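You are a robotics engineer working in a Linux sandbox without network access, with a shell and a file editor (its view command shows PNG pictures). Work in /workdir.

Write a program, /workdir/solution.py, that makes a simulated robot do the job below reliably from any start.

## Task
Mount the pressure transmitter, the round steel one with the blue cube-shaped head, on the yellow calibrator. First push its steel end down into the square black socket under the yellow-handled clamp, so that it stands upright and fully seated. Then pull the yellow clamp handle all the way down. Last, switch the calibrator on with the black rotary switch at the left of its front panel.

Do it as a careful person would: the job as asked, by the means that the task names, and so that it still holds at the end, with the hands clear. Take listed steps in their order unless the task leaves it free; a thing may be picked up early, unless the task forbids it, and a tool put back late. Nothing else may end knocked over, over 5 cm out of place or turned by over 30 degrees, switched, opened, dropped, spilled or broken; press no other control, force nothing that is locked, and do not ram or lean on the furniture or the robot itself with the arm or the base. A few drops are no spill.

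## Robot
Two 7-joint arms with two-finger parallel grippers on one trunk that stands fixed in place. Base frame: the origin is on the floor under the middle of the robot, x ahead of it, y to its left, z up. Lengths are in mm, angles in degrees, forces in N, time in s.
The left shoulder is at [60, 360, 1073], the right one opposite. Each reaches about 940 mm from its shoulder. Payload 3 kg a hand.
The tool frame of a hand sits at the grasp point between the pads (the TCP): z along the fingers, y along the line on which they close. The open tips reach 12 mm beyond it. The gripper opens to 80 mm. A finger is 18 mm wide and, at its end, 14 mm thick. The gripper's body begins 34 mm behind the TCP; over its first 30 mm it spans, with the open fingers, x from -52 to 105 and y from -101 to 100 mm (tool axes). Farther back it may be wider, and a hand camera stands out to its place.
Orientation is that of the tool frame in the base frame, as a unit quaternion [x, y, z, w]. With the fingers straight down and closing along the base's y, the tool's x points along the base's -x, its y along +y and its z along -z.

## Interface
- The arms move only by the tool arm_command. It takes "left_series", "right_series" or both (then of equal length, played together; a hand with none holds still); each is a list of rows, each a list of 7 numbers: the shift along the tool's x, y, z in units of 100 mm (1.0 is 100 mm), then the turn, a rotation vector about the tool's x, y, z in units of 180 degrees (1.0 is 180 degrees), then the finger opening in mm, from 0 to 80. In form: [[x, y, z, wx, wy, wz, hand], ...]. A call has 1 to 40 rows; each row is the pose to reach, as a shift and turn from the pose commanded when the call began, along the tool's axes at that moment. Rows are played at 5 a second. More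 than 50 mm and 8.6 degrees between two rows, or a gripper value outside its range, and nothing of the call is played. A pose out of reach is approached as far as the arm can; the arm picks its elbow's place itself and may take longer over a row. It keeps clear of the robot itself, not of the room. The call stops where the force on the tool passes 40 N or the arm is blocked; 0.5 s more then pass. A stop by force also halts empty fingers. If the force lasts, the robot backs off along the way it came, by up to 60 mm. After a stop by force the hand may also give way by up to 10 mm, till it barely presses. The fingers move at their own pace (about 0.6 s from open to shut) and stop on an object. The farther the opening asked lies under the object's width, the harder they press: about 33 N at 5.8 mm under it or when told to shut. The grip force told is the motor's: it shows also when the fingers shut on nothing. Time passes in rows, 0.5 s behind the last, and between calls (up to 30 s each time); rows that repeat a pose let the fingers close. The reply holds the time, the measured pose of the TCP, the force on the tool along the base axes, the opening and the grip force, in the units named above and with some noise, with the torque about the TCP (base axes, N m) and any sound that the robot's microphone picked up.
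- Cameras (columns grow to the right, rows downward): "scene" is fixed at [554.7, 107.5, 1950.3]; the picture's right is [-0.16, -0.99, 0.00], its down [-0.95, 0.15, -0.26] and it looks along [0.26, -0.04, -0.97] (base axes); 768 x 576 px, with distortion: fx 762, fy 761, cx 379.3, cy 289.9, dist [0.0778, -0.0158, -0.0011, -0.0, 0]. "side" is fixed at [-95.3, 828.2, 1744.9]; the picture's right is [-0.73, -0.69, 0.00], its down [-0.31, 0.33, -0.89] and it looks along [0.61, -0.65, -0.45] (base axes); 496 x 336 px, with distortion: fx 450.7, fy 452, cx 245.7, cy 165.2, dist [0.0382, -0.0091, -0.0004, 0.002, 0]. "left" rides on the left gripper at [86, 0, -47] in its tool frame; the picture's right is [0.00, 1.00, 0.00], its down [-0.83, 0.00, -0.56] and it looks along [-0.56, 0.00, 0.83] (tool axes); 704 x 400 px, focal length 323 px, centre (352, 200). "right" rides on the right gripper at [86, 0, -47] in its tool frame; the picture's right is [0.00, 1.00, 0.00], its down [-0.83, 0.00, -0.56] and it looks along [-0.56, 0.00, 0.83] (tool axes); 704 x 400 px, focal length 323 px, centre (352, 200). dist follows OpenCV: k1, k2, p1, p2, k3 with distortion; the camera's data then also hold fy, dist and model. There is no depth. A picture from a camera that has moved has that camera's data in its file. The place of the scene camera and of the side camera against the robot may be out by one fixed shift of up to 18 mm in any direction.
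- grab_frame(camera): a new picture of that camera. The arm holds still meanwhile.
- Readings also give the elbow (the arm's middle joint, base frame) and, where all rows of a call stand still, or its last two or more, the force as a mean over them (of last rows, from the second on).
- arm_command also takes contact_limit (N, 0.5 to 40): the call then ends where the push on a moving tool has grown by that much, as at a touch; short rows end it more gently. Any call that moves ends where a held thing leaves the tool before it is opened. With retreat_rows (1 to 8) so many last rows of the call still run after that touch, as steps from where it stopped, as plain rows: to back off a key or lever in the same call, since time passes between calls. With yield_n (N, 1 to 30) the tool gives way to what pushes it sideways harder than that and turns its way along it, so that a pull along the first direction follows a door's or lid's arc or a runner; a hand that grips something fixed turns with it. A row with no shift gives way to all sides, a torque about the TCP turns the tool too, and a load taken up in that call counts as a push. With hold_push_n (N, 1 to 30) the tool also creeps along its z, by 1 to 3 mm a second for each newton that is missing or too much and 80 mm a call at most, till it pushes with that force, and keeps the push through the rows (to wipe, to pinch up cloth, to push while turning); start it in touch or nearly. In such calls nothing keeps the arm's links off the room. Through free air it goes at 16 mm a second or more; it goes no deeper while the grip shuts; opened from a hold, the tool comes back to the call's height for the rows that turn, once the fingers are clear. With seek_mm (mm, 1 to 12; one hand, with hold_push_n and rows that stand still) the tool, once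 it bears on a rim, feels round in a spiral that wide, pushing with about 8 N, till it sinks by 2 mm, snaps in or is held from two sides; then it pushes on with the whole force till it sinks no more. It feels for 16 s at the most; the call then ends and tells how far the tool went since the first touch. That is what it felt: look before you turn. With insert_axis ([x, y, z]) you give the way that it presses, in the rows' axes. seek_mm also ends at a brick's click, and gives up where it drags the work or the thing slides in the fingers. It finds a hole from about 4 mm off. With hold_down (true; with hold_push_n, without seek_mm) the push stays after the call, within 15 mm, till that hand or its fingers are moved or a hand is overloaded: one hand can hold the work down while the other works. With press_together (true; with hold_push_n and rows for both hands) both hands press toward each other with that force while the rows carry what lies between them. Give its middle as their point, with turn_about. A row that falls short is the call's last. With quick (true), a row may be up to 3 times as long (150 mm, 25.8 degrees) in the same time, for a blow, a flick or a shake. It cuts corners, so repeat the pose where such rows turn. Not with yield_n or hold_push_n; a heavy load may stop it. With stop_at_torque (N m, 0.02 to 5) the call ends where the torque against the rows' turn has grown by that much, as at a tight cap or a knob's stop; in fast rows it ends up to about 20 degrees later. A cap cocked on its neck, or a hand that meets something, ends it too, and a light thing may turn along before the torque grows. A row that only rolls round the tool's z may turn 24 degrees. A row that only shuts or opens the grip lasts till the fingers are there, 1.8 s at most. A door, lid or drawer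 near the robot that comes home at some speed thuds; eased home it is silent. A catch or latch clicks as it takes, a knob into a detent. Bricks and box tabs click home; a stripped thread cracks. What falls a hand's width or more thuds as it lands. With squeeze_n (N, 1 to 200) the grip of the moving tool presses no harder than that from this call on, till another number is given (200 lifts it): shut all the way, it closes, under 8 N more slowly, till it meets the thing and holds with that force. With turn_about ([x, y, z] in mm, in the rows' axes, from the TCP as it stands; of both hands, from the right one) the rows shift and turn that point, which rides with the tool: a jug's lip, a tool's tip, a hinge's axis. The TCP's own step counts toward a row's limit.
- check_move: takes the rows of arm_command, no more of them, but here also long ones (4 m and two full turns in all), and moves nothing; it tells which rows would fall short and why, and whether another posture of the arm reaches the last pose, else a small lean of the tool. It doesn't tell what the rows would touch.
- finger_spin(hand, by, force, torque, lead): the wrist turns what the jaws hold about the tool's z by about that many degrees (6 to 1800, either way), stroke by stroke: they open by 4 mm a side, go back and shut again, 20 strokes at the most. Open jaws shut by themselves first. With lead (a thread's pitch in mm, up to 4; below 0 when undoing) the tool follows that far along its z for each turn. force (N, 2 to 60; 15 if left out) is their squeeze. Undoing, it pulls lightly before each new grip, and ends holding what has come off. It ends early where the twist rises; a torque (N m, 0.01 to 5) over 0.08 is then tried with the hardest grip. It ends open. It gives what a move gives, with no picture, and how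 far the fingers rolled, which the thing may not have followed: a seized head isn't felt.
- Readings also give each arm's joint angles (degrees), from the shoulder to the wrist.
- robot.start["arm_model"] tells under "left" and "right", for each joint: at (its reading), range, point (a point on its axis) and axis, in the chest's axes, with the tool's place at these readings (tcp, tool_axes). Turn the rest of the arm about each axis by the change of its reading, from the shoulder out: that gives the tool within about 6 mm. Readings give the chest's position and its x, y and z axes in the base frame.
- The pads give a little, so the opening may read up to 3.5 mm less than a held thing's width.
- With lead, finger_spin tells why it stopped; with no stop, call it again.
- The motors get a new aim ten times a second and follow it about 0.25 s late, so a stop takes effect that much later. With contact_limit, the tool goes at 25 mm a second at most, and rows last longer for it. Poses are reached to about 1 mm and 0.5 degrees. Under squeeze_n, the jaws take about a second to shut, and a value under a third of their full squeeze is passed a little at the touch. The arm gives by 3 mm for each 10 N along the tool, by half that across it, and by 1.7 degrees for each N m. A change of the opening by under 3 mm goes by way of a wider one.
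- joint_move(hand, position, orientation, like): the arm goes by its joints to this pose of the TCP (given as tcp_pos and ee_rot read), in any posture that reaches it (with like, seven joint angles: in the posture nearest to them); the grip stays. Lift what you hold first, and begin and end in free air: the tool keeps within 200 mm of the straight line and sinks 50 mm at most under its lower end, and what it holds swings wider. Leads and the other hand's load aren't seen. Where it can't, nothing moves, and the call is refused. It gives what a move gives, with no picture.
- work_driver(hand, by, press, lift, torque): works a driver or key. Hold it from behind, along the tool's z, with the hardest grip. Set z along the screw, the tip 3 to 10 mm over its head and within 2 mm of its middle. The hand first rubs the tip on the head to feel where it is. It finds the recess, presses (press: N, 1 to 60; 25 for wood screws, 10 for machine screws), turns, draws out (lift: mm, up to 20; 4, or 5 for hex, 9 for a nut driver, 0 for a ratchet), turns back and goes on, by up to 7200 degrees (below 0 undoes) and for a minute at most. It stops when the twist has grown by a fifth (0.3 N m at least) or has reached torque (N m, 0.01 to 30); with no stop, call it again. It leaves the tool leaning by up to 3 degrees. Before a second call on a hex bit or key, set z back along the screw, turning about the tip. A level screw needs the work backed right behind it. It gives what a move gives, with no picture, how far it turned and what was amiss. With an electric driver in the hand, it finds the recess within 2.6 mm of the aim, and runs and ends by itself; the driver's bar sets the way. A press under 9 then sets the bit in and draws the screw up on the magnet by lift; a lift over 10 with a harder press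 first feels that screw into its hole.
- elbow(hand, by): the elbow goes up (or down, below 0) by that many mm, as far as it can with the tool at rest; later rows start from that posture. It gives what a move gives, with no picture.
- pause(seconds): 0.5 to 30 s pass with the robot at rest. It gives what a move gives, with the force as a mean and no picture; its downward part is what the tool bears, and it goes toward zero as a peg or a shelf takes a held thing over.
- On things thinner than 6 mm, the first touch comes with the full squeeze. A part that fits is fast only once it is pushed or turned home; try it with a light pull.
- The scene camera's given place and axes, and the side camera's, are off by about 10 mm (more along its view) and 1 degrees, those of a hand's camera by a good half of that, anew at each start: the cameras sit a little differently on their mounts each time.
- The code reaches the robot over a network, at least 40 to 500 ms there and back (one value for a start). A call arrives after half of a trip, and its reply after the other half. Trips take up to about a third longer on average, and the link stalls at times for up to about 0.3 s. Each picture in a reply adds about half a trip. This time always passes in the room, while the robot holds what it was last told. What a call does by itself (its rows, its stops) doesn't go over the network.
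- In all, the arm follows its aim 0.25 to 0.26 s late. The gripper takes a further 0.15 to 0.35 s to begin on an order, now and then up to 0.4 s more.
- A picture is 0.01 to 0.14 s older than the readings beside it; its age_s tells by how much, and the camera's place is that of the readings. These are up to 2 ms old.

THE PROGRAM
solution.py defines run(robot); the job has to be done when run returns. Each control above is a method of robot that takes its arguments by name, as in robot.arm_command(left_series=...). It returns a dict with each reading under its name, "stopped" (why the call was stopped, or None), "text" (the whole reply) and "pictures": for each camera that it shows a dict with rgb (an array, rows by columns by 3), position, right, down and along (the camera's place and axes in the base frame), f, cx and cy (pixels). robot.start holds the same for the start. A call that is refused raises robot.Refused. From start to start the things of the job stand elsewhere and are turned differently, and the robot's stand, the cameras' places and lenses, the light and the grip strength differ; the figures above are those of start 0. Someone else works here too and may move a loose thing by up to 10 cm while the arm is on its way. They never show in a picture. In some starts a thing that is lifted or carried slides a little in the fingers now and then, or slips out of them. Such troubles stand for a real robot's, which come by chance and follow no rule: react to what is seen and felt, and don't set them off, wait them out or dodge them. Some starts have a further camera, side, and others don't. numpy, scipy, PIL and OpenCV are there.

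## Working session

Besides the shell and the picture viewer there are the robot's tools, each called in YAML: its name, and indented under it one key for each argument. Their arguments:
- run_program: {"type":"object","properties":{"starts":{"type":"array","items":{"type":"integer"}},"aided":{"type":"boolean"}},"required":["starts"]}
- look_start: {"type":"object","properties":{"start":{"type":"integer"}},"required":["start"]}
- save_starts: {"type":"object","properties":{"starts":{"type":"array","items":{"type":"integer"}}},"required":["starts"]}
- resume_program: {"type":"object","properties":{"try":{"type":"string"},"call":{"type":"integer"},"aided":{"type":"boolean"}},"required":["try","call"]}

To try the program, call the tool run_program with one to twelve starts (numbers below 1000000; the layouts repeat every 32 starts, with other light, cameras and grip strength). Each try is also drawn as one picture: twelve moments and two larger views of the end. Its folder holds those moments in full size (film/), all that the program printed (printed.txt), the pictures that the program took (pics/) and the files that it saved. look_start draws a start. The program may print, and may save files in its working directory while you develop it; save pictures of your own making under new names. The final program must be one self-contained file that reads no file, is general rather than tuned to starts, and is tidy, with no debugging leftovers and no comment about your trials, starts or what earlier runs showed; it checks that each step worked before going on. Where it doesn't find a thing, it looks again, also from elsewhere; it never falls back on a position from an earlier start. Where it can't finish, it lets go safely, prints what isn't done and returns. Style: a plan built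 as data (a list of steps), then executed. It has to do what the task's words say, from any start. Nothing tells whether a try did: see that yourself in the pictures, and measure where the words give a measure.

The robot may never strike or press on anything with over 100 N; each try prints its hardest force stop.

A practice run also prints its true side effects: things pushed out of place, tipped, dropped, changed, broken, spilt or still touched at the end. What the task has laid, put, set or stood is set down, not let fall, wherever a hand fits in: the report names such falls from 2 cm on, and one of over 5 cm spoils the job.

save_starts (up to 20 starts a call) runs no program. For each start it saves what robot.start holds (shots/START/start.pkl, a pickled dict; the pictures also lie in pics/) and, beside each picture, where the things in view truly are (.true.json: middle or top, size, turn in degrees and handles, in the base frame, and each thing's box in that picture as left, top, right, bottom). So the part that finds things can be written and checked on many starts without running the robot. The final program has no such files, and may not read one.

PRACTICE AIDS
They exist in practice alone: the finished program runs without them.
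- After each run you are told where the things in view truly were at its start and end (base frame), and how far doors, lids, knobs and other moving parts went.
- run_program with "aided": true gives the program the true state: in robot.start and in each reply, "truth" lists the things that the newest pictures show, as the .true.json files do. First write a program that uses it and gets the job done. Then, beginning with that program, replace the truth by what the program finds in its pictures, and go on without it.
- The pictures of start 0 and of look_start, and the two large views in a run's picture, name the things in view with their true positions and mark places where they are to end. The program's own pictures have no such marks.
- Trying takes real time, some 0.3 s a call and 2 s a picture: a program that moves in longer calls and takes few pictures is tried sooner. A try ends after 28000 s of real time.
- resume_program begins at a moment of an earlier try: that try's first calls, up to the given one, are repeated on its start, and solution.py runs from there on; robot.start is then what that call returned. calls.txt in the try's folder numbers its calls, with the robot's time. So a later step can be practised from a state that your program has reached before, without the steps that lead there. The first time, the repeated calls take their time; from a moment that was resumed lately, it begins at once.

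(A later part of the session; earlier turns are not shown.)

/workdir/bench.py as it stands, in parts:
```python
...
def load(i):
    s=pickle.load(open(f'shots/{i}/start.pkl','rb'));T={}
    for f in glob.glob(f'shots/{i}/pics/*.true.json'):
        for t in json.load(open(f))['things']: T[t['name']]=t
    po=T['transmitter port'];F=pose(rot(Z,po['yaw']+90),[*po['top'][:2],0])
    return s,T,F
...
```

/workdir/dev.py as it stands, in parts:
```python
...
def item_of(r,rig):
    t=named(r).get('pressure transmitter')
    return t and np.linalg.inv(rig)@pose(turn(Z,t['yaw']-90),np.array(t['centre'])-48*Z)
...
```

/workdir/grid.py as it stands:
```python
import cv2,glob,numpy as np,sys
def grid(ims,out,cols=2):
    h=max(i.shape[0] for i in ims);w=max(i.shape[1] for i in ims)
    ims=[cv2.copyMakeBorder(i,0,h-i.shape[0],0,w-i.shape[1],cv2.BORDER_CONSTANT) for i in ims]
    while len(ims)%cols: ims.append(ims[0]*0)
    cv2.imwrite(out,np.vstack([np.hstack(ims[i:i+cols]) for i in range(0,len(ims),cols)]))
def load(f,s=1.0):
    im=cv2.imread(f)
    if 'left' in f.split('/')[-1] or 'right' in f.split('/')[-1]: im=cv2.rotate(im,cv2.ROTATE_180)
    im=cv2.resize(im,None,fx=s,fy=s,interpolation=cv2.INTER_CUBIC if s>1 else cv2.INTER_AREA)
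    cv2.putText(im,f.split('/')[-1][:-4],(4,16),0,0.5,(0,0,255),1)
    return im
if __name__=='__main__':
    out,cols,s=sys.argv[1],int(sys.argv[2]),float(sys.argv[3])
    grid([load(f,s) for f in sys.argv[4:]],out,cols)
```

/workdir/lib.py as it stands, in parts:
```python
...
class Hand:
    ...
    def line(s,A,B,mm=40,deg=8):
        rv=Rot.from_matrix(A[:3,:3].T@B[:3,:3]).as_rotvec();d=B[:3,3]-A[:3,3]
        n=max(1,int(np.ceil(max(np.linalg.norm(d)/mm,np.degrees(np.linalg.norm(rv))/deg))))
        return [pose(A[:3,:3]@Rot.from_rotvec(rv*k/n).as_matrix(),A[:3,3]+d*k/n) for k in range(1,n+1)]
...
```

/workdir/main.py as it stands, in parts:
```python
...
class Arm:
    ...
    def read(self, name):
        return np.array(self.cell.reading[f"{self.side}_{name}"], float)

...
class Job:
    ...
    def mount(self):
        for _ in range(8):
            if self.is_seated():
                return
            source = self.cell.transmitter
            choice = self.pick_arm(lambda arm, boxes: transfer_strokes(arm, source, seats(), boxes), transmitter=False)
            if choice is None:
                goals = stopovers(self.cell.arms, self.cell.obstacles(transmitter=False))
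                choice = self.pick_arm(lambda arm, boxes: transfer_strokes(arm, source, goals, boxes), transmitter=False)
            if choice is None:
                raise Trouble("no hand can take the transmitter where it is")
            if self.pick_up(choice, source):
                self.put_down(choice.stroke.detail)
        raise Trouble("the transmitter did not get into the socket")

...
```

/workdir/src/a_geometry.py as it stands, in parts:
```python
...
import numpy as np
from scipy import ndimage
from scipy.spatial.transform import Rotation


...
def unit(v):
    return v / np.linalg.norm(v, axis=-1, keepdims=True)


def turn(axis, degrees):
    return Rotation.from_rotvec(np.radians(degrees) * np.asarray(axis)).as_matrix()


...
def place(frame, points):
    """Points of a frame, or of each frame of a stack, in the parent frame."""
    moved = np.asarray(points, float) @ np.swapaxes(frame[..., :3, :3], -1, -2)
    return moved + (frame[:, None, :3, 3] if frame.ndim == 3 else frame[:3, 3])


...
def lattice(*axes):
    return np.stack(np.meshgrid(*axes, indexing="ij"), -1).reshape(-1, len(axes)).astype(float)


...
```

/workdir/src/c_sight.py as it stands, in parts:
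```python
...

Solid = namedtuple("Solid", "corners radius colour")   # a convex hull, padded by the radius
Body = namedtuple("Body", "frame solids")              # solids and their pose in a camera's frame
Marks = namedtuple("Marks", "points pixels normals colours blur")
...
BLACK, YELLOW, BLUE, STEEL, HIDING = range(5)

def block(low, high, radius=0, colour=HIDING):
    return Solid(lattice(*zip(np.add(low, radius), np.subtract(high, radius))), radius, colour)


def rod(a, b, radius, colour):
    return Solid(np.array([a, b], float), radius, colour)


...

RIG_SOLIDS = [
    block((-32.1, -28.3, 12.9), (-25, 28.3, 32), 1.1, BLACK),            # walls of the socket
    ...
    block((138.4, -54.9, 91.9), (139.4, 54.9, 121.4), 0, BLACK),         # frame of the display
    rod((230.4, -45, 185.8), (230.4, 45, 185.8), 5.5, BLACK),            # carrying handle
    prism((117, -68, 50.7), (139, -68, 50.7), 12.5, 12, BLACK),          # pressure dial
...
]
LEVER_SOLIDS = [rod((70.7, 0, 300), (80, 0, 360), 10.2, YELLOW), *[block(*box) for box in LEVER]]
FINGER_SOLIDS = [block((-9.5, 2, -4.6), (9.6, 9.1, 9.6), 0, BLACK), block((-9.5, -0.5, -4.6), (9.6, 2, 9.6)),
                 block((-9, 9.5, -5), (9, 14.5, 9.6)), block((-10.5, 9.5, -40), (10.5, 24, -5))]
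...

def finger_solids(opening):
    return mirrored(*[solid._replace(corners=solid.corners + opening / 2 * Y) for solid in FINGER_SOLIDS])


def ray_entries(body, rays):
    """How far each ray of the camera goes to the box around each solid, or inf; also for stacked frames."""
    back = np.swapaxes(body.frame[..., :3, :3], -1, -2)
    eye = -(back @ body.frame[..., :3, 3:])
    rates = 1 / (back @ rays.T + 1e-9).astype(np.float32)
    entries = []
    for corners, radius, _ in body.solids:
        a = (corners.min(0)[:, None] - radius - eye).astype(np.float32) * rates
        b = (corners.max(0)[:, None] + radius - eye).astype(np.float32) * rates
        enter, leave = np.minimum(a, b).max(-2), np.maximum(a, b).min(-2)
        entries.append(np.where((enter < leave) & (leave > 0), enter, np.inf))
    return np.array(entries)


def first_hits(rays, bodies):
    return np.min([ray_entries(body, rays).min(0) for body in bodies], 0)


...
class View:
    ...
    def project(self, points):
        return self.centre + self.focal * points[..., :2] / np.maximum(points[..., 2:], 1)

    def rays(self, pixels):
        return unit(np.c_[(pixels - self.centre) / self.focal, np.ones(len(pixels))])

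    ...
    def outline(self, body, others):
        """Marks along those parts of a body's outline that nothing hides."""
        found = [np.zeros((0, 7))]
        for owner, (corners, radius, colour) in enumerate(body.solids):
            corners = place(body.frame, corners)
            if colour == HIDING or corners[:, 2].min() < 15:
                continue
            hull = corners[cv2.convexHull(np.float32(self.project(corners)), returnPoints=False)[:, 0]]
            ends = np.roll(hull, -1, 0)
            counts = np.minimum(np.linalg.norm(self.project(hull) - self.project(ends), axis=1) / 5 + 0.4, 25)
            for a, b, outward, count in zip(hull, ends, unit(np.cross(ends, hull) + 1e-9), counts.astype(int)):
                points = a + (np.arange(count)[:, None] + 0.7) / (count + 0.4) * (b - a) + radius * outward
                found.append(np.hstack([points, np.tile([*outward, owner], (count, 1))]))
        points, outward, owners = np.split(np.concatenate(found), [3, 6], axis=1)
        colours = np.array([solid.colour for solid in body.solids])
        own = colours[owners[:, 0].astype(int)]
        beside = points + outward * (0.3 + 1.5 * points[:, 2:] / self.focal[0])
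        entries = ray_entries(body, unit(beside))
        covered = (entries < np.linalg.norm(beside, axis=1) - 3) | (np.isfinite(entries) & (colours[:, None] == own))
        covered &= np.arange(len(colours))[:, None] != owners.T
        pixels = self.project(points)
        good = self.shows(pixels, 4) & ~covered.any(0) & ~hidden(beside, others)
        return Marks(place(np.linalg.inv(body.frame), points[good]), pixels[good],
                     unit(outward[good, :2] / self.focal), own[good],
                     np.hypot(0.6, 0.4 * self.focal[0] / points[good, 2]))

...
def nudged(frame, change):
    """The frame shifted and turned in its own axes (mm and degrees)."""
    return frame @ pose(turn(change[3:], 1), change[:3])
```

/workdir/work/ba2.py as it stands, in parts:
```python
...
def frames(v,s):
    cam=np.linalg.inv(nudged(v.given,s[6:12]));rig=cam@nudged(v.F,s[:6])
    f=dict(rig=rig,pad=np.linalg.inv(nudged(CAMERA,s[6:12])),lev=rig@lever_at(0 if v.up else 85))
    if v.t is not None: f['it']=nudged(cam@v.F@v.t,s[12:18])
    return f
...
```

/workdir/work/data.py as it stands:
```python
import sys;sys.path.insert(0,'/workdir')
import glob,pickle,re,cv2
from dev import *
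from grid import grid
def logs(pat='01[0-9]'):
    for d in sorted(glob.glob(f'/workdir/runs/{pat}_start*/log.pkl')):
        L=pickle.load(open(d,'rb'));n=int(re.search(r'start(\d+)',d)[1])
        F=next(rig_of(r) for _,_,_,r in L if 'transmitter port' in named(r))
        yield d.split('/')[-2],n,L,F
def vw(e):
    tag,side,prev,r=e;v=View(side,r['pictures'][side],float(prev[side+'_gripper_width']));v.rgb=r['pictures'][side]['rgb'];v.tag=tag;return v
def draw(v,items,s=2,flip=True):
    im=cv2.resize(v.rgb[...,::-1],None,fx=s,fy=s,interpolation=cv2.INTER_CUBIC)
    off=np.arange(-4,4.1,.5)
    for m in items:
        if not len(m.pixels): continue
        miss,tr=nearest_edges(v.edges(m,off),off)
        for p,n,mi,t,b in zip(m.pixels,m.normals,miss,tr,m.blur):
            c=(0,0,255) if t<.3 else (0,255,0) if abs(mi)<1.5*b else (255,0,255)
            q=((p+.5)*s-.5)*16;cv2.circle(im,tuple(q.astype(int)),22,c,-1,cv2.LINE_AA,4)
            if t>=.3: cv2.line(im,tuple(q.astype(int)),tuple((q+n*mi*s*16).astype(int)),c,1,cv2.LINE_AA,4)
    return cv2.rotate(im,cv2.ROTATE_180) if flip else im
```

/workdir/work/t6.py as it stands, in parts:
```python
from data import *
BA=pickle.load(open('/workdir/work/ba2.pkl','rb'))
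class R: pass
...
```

View /workdir/work/a.png

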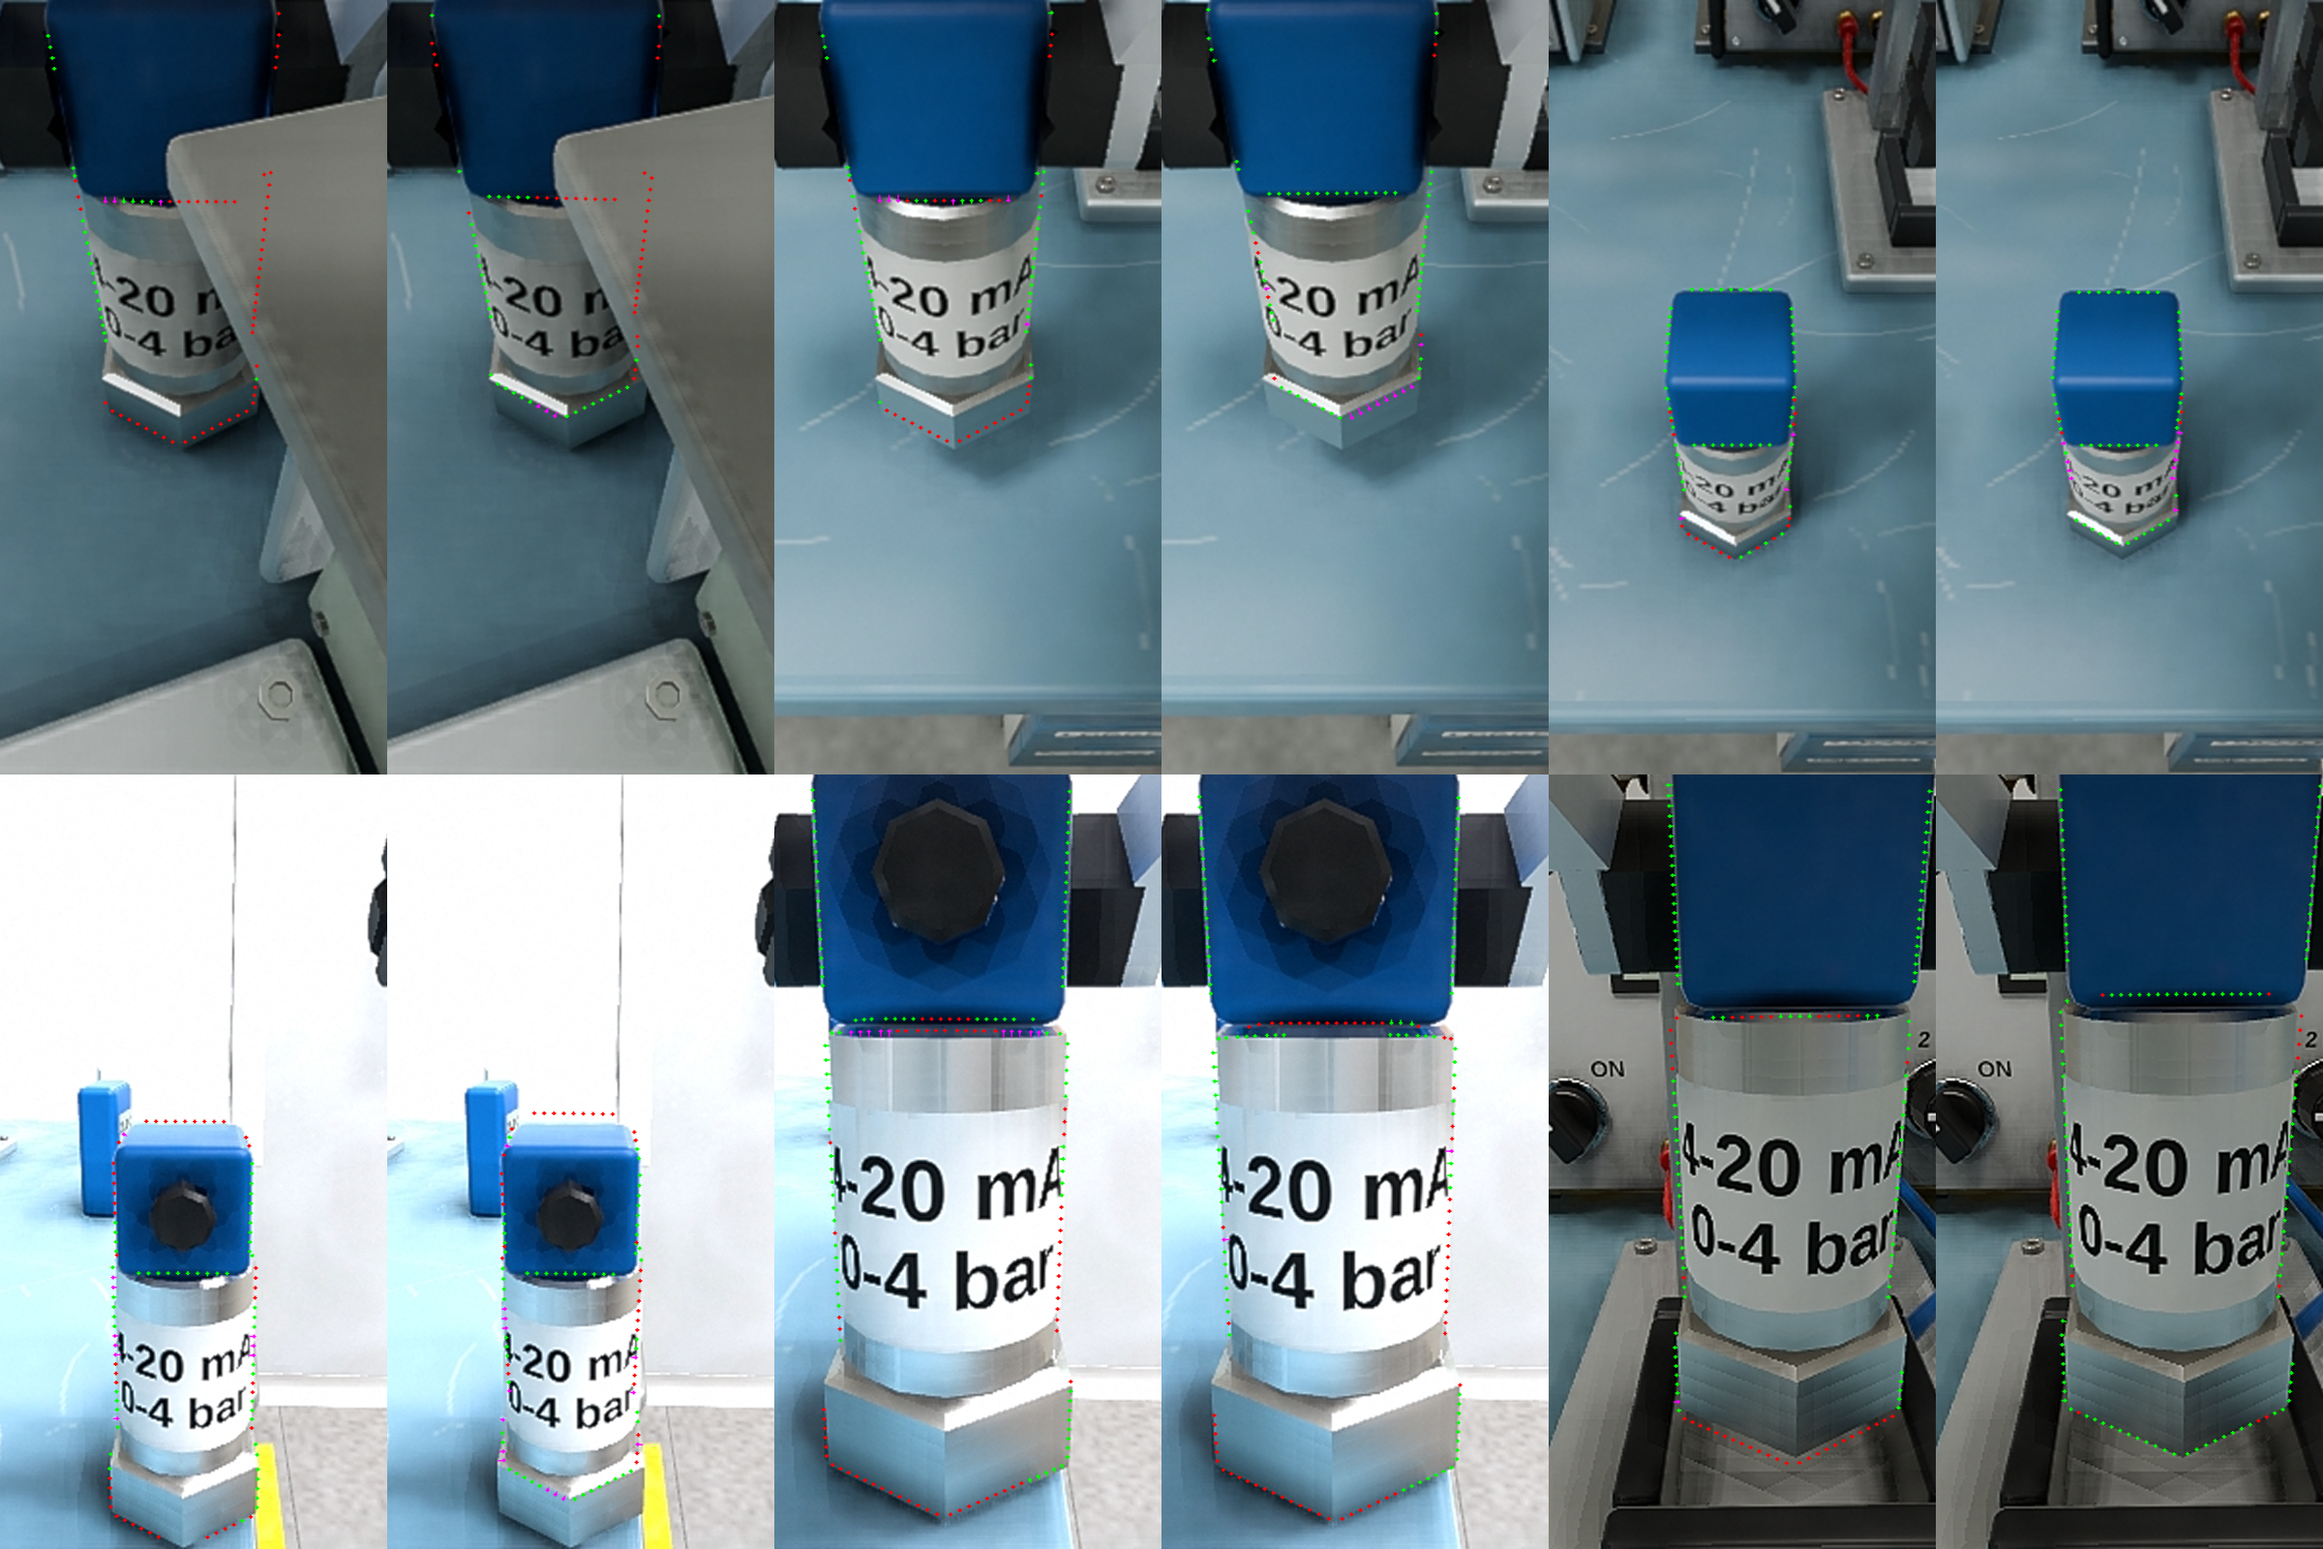

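```bash
cd /workdir; python3 - <<'E'
s=open('src/c_sight.py').read()
s=s.replace('Solid = namedtuple("Solid", "corners radius colour")   # a convex hull, padded by the radius\n','')
a=s.index('def block(');b=s.index('RIG_SOLIDS = [')
s=s[:a]+'''class Solid:
    """The convex hull of some corners, padded by a radius."""

    def __init__(self, corners, radius, colour):
        self.corners, self.radius, self.colour = np.array(corners, float), radius, colour
        padded = (self.corners[:, None] + radius * lattice(*[(-1, 1)] * 3)).reshape(-1, 3)
        self.planes = np.unique(ConvexHull(padded).equations.round(4), axis=0)


def block(low, high, radius=0, colour=HIDING):
    return Solid(lattice(*zip(np.add(low, radius), np.subtract(high, radius))), radius, colour)


def prism(a, b, radius, sides, colour, first=0):
    """A prism about the line from a to b, which runs along x or along z."""
    ring = [turn(unit(np.subtract(b, a)), first + 360 * k / sides) @ Y * radius for k in range(sides)]
    return Solid(np.r_[np.add(a, ring), np.add(b, ring)], 0, colour)


def mirrored(*solids, spread=0):
    return [Solid((solid.corners + spread / 2 * Y) * [1, side, 1], solid.radius, solid.colour)
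            for solid in solids for side in (1, -1)]


'''+s[b:]
s=s.replace("rod((230.4, -45, 185.8), (230.4, 45, 185.8), 5.5, BLACK), ","Solid([(230.4, -45, 185.8), (230.4, 45, 185.8)], 5.5, BLACK),").replace("rod((70.7, 0, 300), (80, 0, 360), 10.2, YELLOW)","Solid([(70.7, 0, 300), (80, 0, 360)], 10.2, YELLOW)")
a=s.index('def finger_solids');b=s.index('def first_hits')
s=s[:a]+'''def ray_entries(body, rays):
    """How far each ray of the camera goes till it meets each solid, or inf; also for stacked frames."""
    inverse = np.linalg.inv(body.frame)
    ways = np.float32(inverse[..., :3, :3] @ rays.T)
    entries = []
    for solid in body.solids:
        rates = np.float32(solid.planes[:, :3]) @ ways + 1e-9
        crossings = np.float32(-solid.planes @ inverse[..., 3:]) / rates
        enter, leave = np.where(rates < 0, crossings, 0).max(-2), np.where(rates > 0, crossings, np.inf).min(-2)
        entries.append(np.where(enter < leave, enter, np.inf))
    return np.array(entries)


'''+s[b:]
s=s.replace("finger_solids(opening)","mirrored(*FINGER_SOLIDS, spread=opening)")
s=s.replace('''        for owner, (corners, radius, colour) in enumerate(body.solids):
            corners = place(body.frame, corners)
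            if colour == HIDING or corners[:, 2].min() < 15:''','''        for owner, solid in enumerate(body.solids):
            corners = place(body.frame, solid.corners)
            if solid.colour == HIDING or corners[:, 2].min() < 15:''').replace("(b - a) + radius * outward","(b - a) + solid.radius * outward")
s=s.replace('''        covered = (entries < np.linalg.norm(beside, axis=1) - 3) | (np.isfinite(entries) & (colours[:, None] == own))
        covered &= np.arange(len(colours))[:, None] != owners.T
''','''        merging = np.isfinite(entries) & (colours[:, None] == own) & (own != STEEL)
        covered = (entries < np.linalg.norm(beside, axis=1) - 3) | merging
        covered &= np.arange(len(colours))[:, None] != owners.T
''')
open('src/c_sight.py','w').write(s)
g=open('src/a_geometry.py').read()
g=g.replace("from scipy import ndimage\n","from scipy import ndimage\nfrom scipy.spatial import ConvexHull\n")
open('src/a_geometry.py','w').write(g)
E
cat > work/t7.py <<'E'
from data import *
BA=pickle.load(open('/workdir/work/ba2.pkl','rb'))
ims=[]
# unroll the front of the transmitter at its true pose: columns = views, rows = height
for name,n,L,F in logs('01[2-9]'):
    for k,en in enumerate(L):
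        v=vw(en);tr=item_of(en[3],F)
        if tr is None or v.tag not in('pick_up','put_down') or k>5: continue
        T=np.linalg.inv(nudged(v.given,BA[name,v.camera]))@F@tr;eye=np.linalg.inv(T)[:3,3];a=np.arctan2(eye[1],eye[0])
        if np.hypot(*eye[:2])>115: continue
        z=np.arange(100,-6,-.125)[:,None];w=np.arange(-.3,.3,.01)[None]+a
        hexr=18.3/np.cos((w%(np.pi/3))-np.pi/6);sq=15/np.cos(((w+np.pi/4)%(np.pi/2))-np.pi/4)
        r=np.where(z>65.5,sq,np.where(z>15,17.5,hexr));P=np.stack([r*np.cos(w),r*np.sin(w),z+0*w],-1)
        m=v.project(place(T,P.reshape(-1,3))).reshape(*P.shape[:2],2).astype(np.float32)
        im=cv2.remap(v.rgb[...,::-1].copy(),m[...,0],m[...,1],cv2.INTER_LINEAR);cv2.putText(im,f'{n}:{k}',(2,14),0,.5,(0,0,255),1);cv2.putText(im,f'{eye[2]:.0f}',(2,34),0,.5,(0,0,255),1);ims.append(im)
im=np.hstack(ims)
for z in range(0,100,5): cv2.line(im,(0,(100-z)*8),(3000,(100-z)*8),(0,255,0),1) if z%10==0 else 0;cv2.putText(im,str(z),(30,(100-z)*8),0,.4,(0,0,255),1)
cv2.imwrite('/workdir/work/a.png',im)
E
python3 work/t7.py
```

```text
(no output)
```

View /workdir/work/a.png

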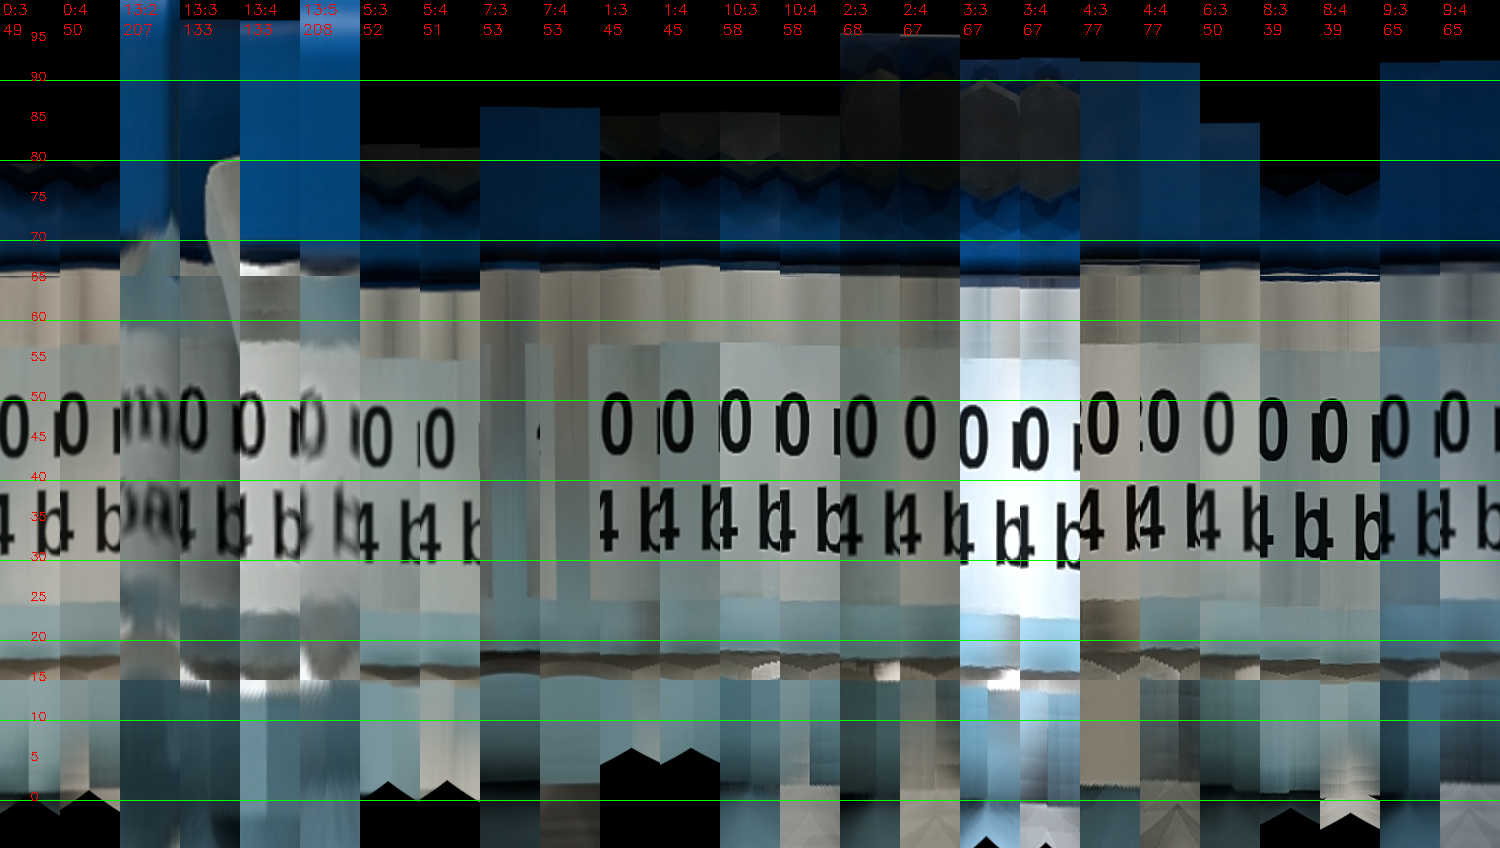

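```bash
cd /workdir; ls; wc -l src/*.py; cat src/a_geometry.py
```

```text
__pycache__
ba.py
bench.py
brief.py
build.py
cl_search.py
coll.py
core.py
dev.py
grid.py
lib.py
main.py
mont.py
ortho.py
pics
plantest.py
reach.py
runs
shots
solution.py
src
start0
sw_search.py
tab.py
work
xarm.py
  273 src/a_geometry.py
  392 src/b_motion.py
  246 src/c_sight.py
  224 src/d_eyes.py
  180 src/e_job.py
 1315 total
"""Mount the pressure transmitter on the yellow calibrator, clamp it and switch the calibrator on.

Lengths are in mm and angles in degrees. Poses are 4x4 matrices, in the rig frame unless named
otherwise: its origin lies on the bench under the middle of the socket, x points into the bench
(toward the calibrator), y to the left and z up.
"""
import itertools
from collections import namedtuple

import cv2
import numpy as np
from scipy import ndimage
from scipy.spatial import ConvexHull
from scipy.spatial.transform import Rotation


class Trouble(Exception):
    """A step did not work out."""


# ---------------------------------------------------------------- geometry

X, Y, Z = np.eye(3)


def unit(v):
    return v / np.linalg.norm(v, axis=-1, keepdims=True)


def turn(axis, degrees):
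    return Rotation.from_rotvec(np.radians(degrees) * np.asarray(axis)).as_matrix()


def pose(rotation=np.eye(3), position=(0, 0, 0)):
    frame = np.eye(4)
    frame[:3, :3], frame[:3, 3] = rotation, position
    return frame


def shifted(frame, shift):
    return pose(frame[:3, :3], frame[:3, 3] + shift)


def backed(tool, distance):
    """The tool pose drawn back along its fingers."""
    return shifted(tool, -distance * tool[:3, 2])


def place(frame, points):
    """Points of a frame, or of each frame of a stack, in the parent frame."""
    moved = np.asarray(points, float) @ np.swapaxes(frame[..., :3, :3], -1, -2)
    return moved + (frame[:, None, :3, 3] if frame.ndim == 3 else frame[:3, 3])


def attitude(heading, pitch, roll=0):
    """Tool orientation: the fingers lean by pitch from straight down toward the heading."""
    return turn(Z, heading) @ turn(Y, -pitch) @ np.diag([-1.0, 1.0, -1.0]) @ turn(Z, roll)


def apart(a, b):
    """Distance and angle between two poses."""
    angle = Rotation.from_matrix(a[:3, :3].T @ b[:3, :3]).magnitude()
    return np.linalg.norm(a[:3, 3] - b[:3, 3]), np.degrees(angle)


def tilt(frame):
    return np.degrees(np.arccos(np.clip(frame[2, 2], -1, 1)))


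def polyline(corners, mm=25, degrees=8):
    """Closely spaced poses along straight legs through the given ones."""
    poses = [corners[0]]
    for a, b in zip(corners, corners[1:]):
        twist = Rotation.from_matrix(a[:3, :3].T @ b[:3, :3]).as_rotvec()
        shift = b[:3, 3] - a[:3, 3]
        count = max(np.linalg.norm(shift) / mm, np.degrees(np.linalg.norm(twist)) / degrees, 1)
        parts = np.linspace(0, 1, int(np.ceil(count)) + 1)[1:]
        turns = Rotation.from_rotvec(parts[:, None] * twist).as_matrix()
        poses += [pose(a[:3, :3] @ r, a[:3, 3] + t * shift) for r, t in zip(turns, parts)]
    return np.array(poses)


def lattice(*axes):
    return np.stack(np.meshgrid(*axes, indexing="ij"), -1).reshape(-1, len(axes)).astype(float)


def shell(low, high, radius, step):
    """Spheres (x, y, z, radius) that line the inside of a box."""
    low, high = np.add(low, radius), np.subtract(high, radius)
    grid = lattice(*[np.linspace(a, b, int(np.ceil((b - a) / step)) + 1) for a, b in zip(low, high)])
    grid = grid[(np.isclose(grid, low) | np.isclose(grid, high)).any(1)]
    return np.c_[grid, np.full(len(grid), radius)]


def box_gaps(points, boxes):
    """Distance from each point to the nearest box (low corner, high corner); below 0 inside."""
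    points = np.asarray(points, np.float32)
    gaps = np.full(points.shape[:-1], 1e3, np.float32)
    columns = [np.ascontiguousarray(points[..., k]) for k in range(3)]
    for low, high in np.asarray(boxes, np.float32):
        x, y, z = [np.maximum(a - c, c - b) for c, a, b in zip(columns, low, high)]
        outside = np.sqrt(np.maximum(x, 0) ** 2 + np.maximum(y, 0) ** 2 + np.maximum(z, 0) ** 2)
        gaps = np.minimum(gaps, outside + np.minimum(np.maximum(np.maximum(x, y), z), 0))
    return gaps


def clearance(frames, spheres, boxes):
    """For each frame, the least gap between the spheres that it carries and the boxes."""
    return (box_gaps(place(np.asarray(frames), spheres[:, :3]), boxes) - spheres[:, 3]).min(-1)


# ---------------------------------------------------------------- the workplace

BENCH_HEIGHT = 850
BENCH = ((-225, -460, -850), (450, 2000, 0))
PLATE = ((-50, -49, 0), (97, 49, 12))
SOCKET = ((-32, -28, 12), (32, 28, 32))
CASE = ((140, -109, 0), (325, 109, 150))
POSTS = [((57, 15, 12), (83, 26, 166)), ((57, -26, 12), (83, -15, 166))]
FIXTURES = [
    PLATE, SOCKET, CASE, *POSTS,
    ((59, -37, 125), (81, 37, 164)),          # bolts of the clamp
    ((135, 104, 0), (165, 116, 156)),         # corner guards
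    ((135, -116, 0), (165, -104, 156)),
    ((222, -75, 0), (240, 75, 194)),          # carrying handle
    ((114, -83, 35), (140, -53, 65)),         # pressure dial
    ((118, 8, 22), (140, 40, 36)),            # plugs
    ((133, 195, 0), (335, 443, 139)),         # the next instrument, its button and its clamp
    ((122, 222, 22), (140, 258, 58)),
    ((-42, 215, 0), (108, 415, 12)),
    ((-20, 255, 0), (70, 405, 30)),
    ((25, 255, 0), (75, 330, 60)),
    ((62, 303, 0), (105, 377, 120)),
    ((20, 326, 100), (108, 354, 325)),
    ((-40, 495, 0), (140, 640, 32)),          # the instrument beyond it
    ((30, 520, 0), (125, 640, 370)),
    ((20, 660, 0), (340, 950, 230)),
    ((60, -390, 0), (240, -203, 115)),        # logger station
    ((-35, -330, 0), (70, -225, 42)),
]
LEADS = ((30, -65, 0), (140, 50, 45))
ROOM = [
    BENCH,
    ((-270, -1200, -850), (500, -445, 1500)),  # cabinet
    ((380, -900, 0), (700, 2000, 1500)),       # back wall
    ((185, -450, 650), (450, 2000, 1500)),     # shelf
]
WORK_AREA = ((-235, -440), (200, 520))

SEAT, RIM = PLATE[1][2], SOCKET[1][2]
PIVOT = np.array([70.0, 0, 153])
LEVER_SWING = 85
HANDLE, HANDLE_AXIS, HANDLE_RADIUS = np.array([76.0, 0, 334]), unit(np.array([0.17, 0, 1])), 11
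LEVER = [((53, -12, 140), (81, 12, 253)), ((13, -10, 205), (92, 10, 232)), ((58, -6, 250), (76, 6, 294))]
LEVER_UP = LEVER + [((58, -12, 290), (96, 12, 373))]
LEVER_DOWN = [((-150, -12, 140), (80, 12, 195)), ((-10, -10, 105), (10, 10, 150))]
SWITCH, SWITCH_FACE = np.array([140.0, 75, 45]), 117

# The transmitter's own frame has its origin under the foot, z along it and x toward the gland.
FOOT_RADIUS, HEAD_WIDTH, HEIGHT, GRIP_HEIGHT = 20, 30, 96, 84
TRANSMITTER = np.array([[0, 0, 20, 20], [0, 0, 48, 17], [0, 0, 80, 22]]
                       + [[17 * np.cos(a), 17 * np.sin(a), 4, 4] for a in np.arange(8) * np.pi / 4])


def lever_at(degrees):
    """How the clamp's lever is displaced when it is pulled down by so much."""
    rotation = turn(Y, -degrees)
    return pose(rotation, PIVOT - rotation @ PIVOT)


# ---------------------------------------------------------------- the robot's shape

CAMERA = pose(np.array([[0, 1, 0], [-0.8273, 0, -0.5617], [-0.5617, 0, 0.8273]]).T, (86, 0, -47))
PALM = np.vstack([
    shell((-20, -101, -108), (20, 101, -35), 7, 16),
    shell((-52, -18, -82), (-28, 18, -46), 3, 15),
    [[x, y, z, 8] for x, z in ((90, -57), (98, -69), (86, -76), (78, -66)) for y in (-7, 7)],
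    [[30 + 12 * k, 0, -95 + 5 * k, 6] for k in range(5)],
    [[0, 0, -95, 33], [0, 0, -135, 48], [0, 0, -170, 46], [0, 0, -210, 48], [0, 0, -250, 48],
     [-48, -48, -128, 20], [-30, -65, -128, 18], [-65, -30, -128, 18], [0, 60, -120, 12], [0, 88, -112, 12]],
])
TRUNK = np.array([[-170, 0, z, 60] for z in range(750, 1500, 80)] + [[-130, 0, 1550, 120]]
                 + [[60, y, z, 95] for y in (-360, 360) for z in (800, 900)], float)


def finger(opening, side):
    y = opening / 2
    return np.vstack([shell((-9, y, -9), (9, y + 14, 12), 2, 10),
                      shell((-10, y + 8, -22), (10, y + 19, -9), 2, 12),
                      shell((-10.5, y + 8, -35), (10.5, y + 24, -22), 2, 12)]) * [1, side, 1, 1]


def hand(opening):
    return np.vstack([PALM, finger(opening, 1), finger(opening, -1)])


class Chain:
    """Kinematics of one arm in the base frame, for many postures at once."""

    LINK_RADII = np.array([70] * 6 + [75, 65, 60, 55, 55, 55, 58, 45, 40])
    STRAIGHT_ELBOW = 27

    def __init__(self, start, side):
        model = start["arm_model"][side]
        axes, origin = np.array(start["chest axes"]).T, np.array(start["chest position"])
        self.zero = np.array(model["at"])
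        self.low, self.high = np.array(model["range"], float).T
        self.points = np.array(model["point"]) @ axes.T + origin
        self.axes = unit(np.array(model["axis"]) @ axes.T)
        self.skews = np.array([np.cross(np.eye(3), axis) for axis in self.axes])
        self.tool = pose(Rotation.from_matrix(axes @ np.array(model["tool_axes"]).T).as_matrix(),
                         axes @ model["tcp"] + origin)
        self.shoulder = self.points[1]

    def forward(self, joints):
        """Tool poses, and a point on and the direction of each joint's axis."""
        angles = np.radians(joints - self.zero)[..., None, None]
        turns = np.eye(3) + np.sin(angles) * self.skews + (1 - np.cos(angles)) * (self.skews @ self.skews)
        frames = np.tile(np.eye(4), (len(joints), 1, 1))
        points, axes = np.zeros((2, len(joints), 7, 3))
        for k in range(7):
            points[:, k] = frames[:, :3, :3] @ self.points[k] + frames[:, :3, 3]
            axes[:, k] = frames[:, :3, :3] @ self.axes[k]
            frames[:, :3, :3] = frames[:, :3, :3] @ turns[:, k]
            frames[:, :3, 3] = points[:, k] - frames[:, :3, :3] @ self.points[k]
        return frames @ self.tool, points, axes

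    def solve(self, goals, joints, rounds, ease=0):
        """Damped least squares toward the goals; ease draws the joints away from their limits."""
        middle, half = (self.low + self.high) / 2, (self.high - self.low) / 2
        for left in range(rounds, -1, -1):
            tools, points, axes = self.forward(joints)
            twist = Rotation.from_matrix(goals[:, :3, :3] @ tools[:, :3, :3].transpose(0, 2, 1)).as_rotvec()
            error = np.c_[goals[:, :3, 3] - tools[:, :3, 3], 300 * twist]
            if not left:
                return joints, np.linalg.norm(error, axis=1) < 1.5
            columns = np.concatenate([np.cross(axes, tools[:, None, :3, 3] - points), 300 * axes], 2)
            jacobian = columns.transpose(0, 2, 1)
            inverse = columns @ np.linalg.inv(jacobian @ columns + 40 * np.eye(6))
            step = np.degrees((inverse @ error[..., None])[..., 0])
            if ease and left > 5:
                spread = (joints - middle) / half
                pull = -ease * (4 * spread ** 3 + spread * [0.3, 0, 1.5, 0, 0.3, 0, 0.3])
                step += pull - (inverse @ (jacobian @ pull[..., None]))[..., 0]
            step *= 20 / np.maximum(np.abs(step).max(1, keepdims=True), 20)
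            joints = np.clip(joints + step, self.low + 1, self.high - 1)

    def postures(self, goals):
        """Postures that reach the goals, and the index of the goal that each one reaches."""
        wrists = lattice((0, -80, 80), (-150, -45, 60))
        index = np.repeat(np.arange(len(goals)), len(wrists))
        way = goals[index, :3, 3] - self.shoulder
        seeds = np.tile([0.0, 25, 0, 85, 0, 60, 0], (len(index), 1))
        seeds[:, 0] = np.degrees(np.arctan2(way[:, 1], way[:, 0])) * self.axes[0, 2]
        seeds[:, [4, 6]] = np.tile(wrists, (len(goals), 1))
        joints, reached = self.solve(goals[index], seeds, 40, ease=6)
        joints, index = joints[reached], index[reached]
        distinct = np.unique(np.c_[index, np.round(joints / 20)], axis=0, return_index=True)[1]
        return joints[distinct], index[distinct]

    def slack(self, joints):
        """Degrees left to the nearest joint limit or to the fully stretched arm."""
        to_limit = np.minimum(joints - self.low, self.high - joints).min(-1)
        return np.minimum(to_limit, 0.7 * (joints[..., 3] - self.STRAIGHT_ELBOW))

    def links(self, joints):
        """Centres of the spheres that stand for the upper arm and the forearm."""
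        _, points, axes = self.forward(joints)
        shoulder, upper, elbow, wrist = (points[:, k] for k in (0, 2, 3, 4))
        parts = np.linspace(0, 1, 6)[:, None, None]
        bulge = wrist + 70 * axes[:, 5] + np.array([0, 0.25, 0.45])[:, None, None] * (elbow - wrist)
        centres = [shoulder + parts * (upper - shoulder), elbow + parts * (wrist - elbow), bulge]
        return np.concatenate(centres).transpose(1, 0, 2)
```

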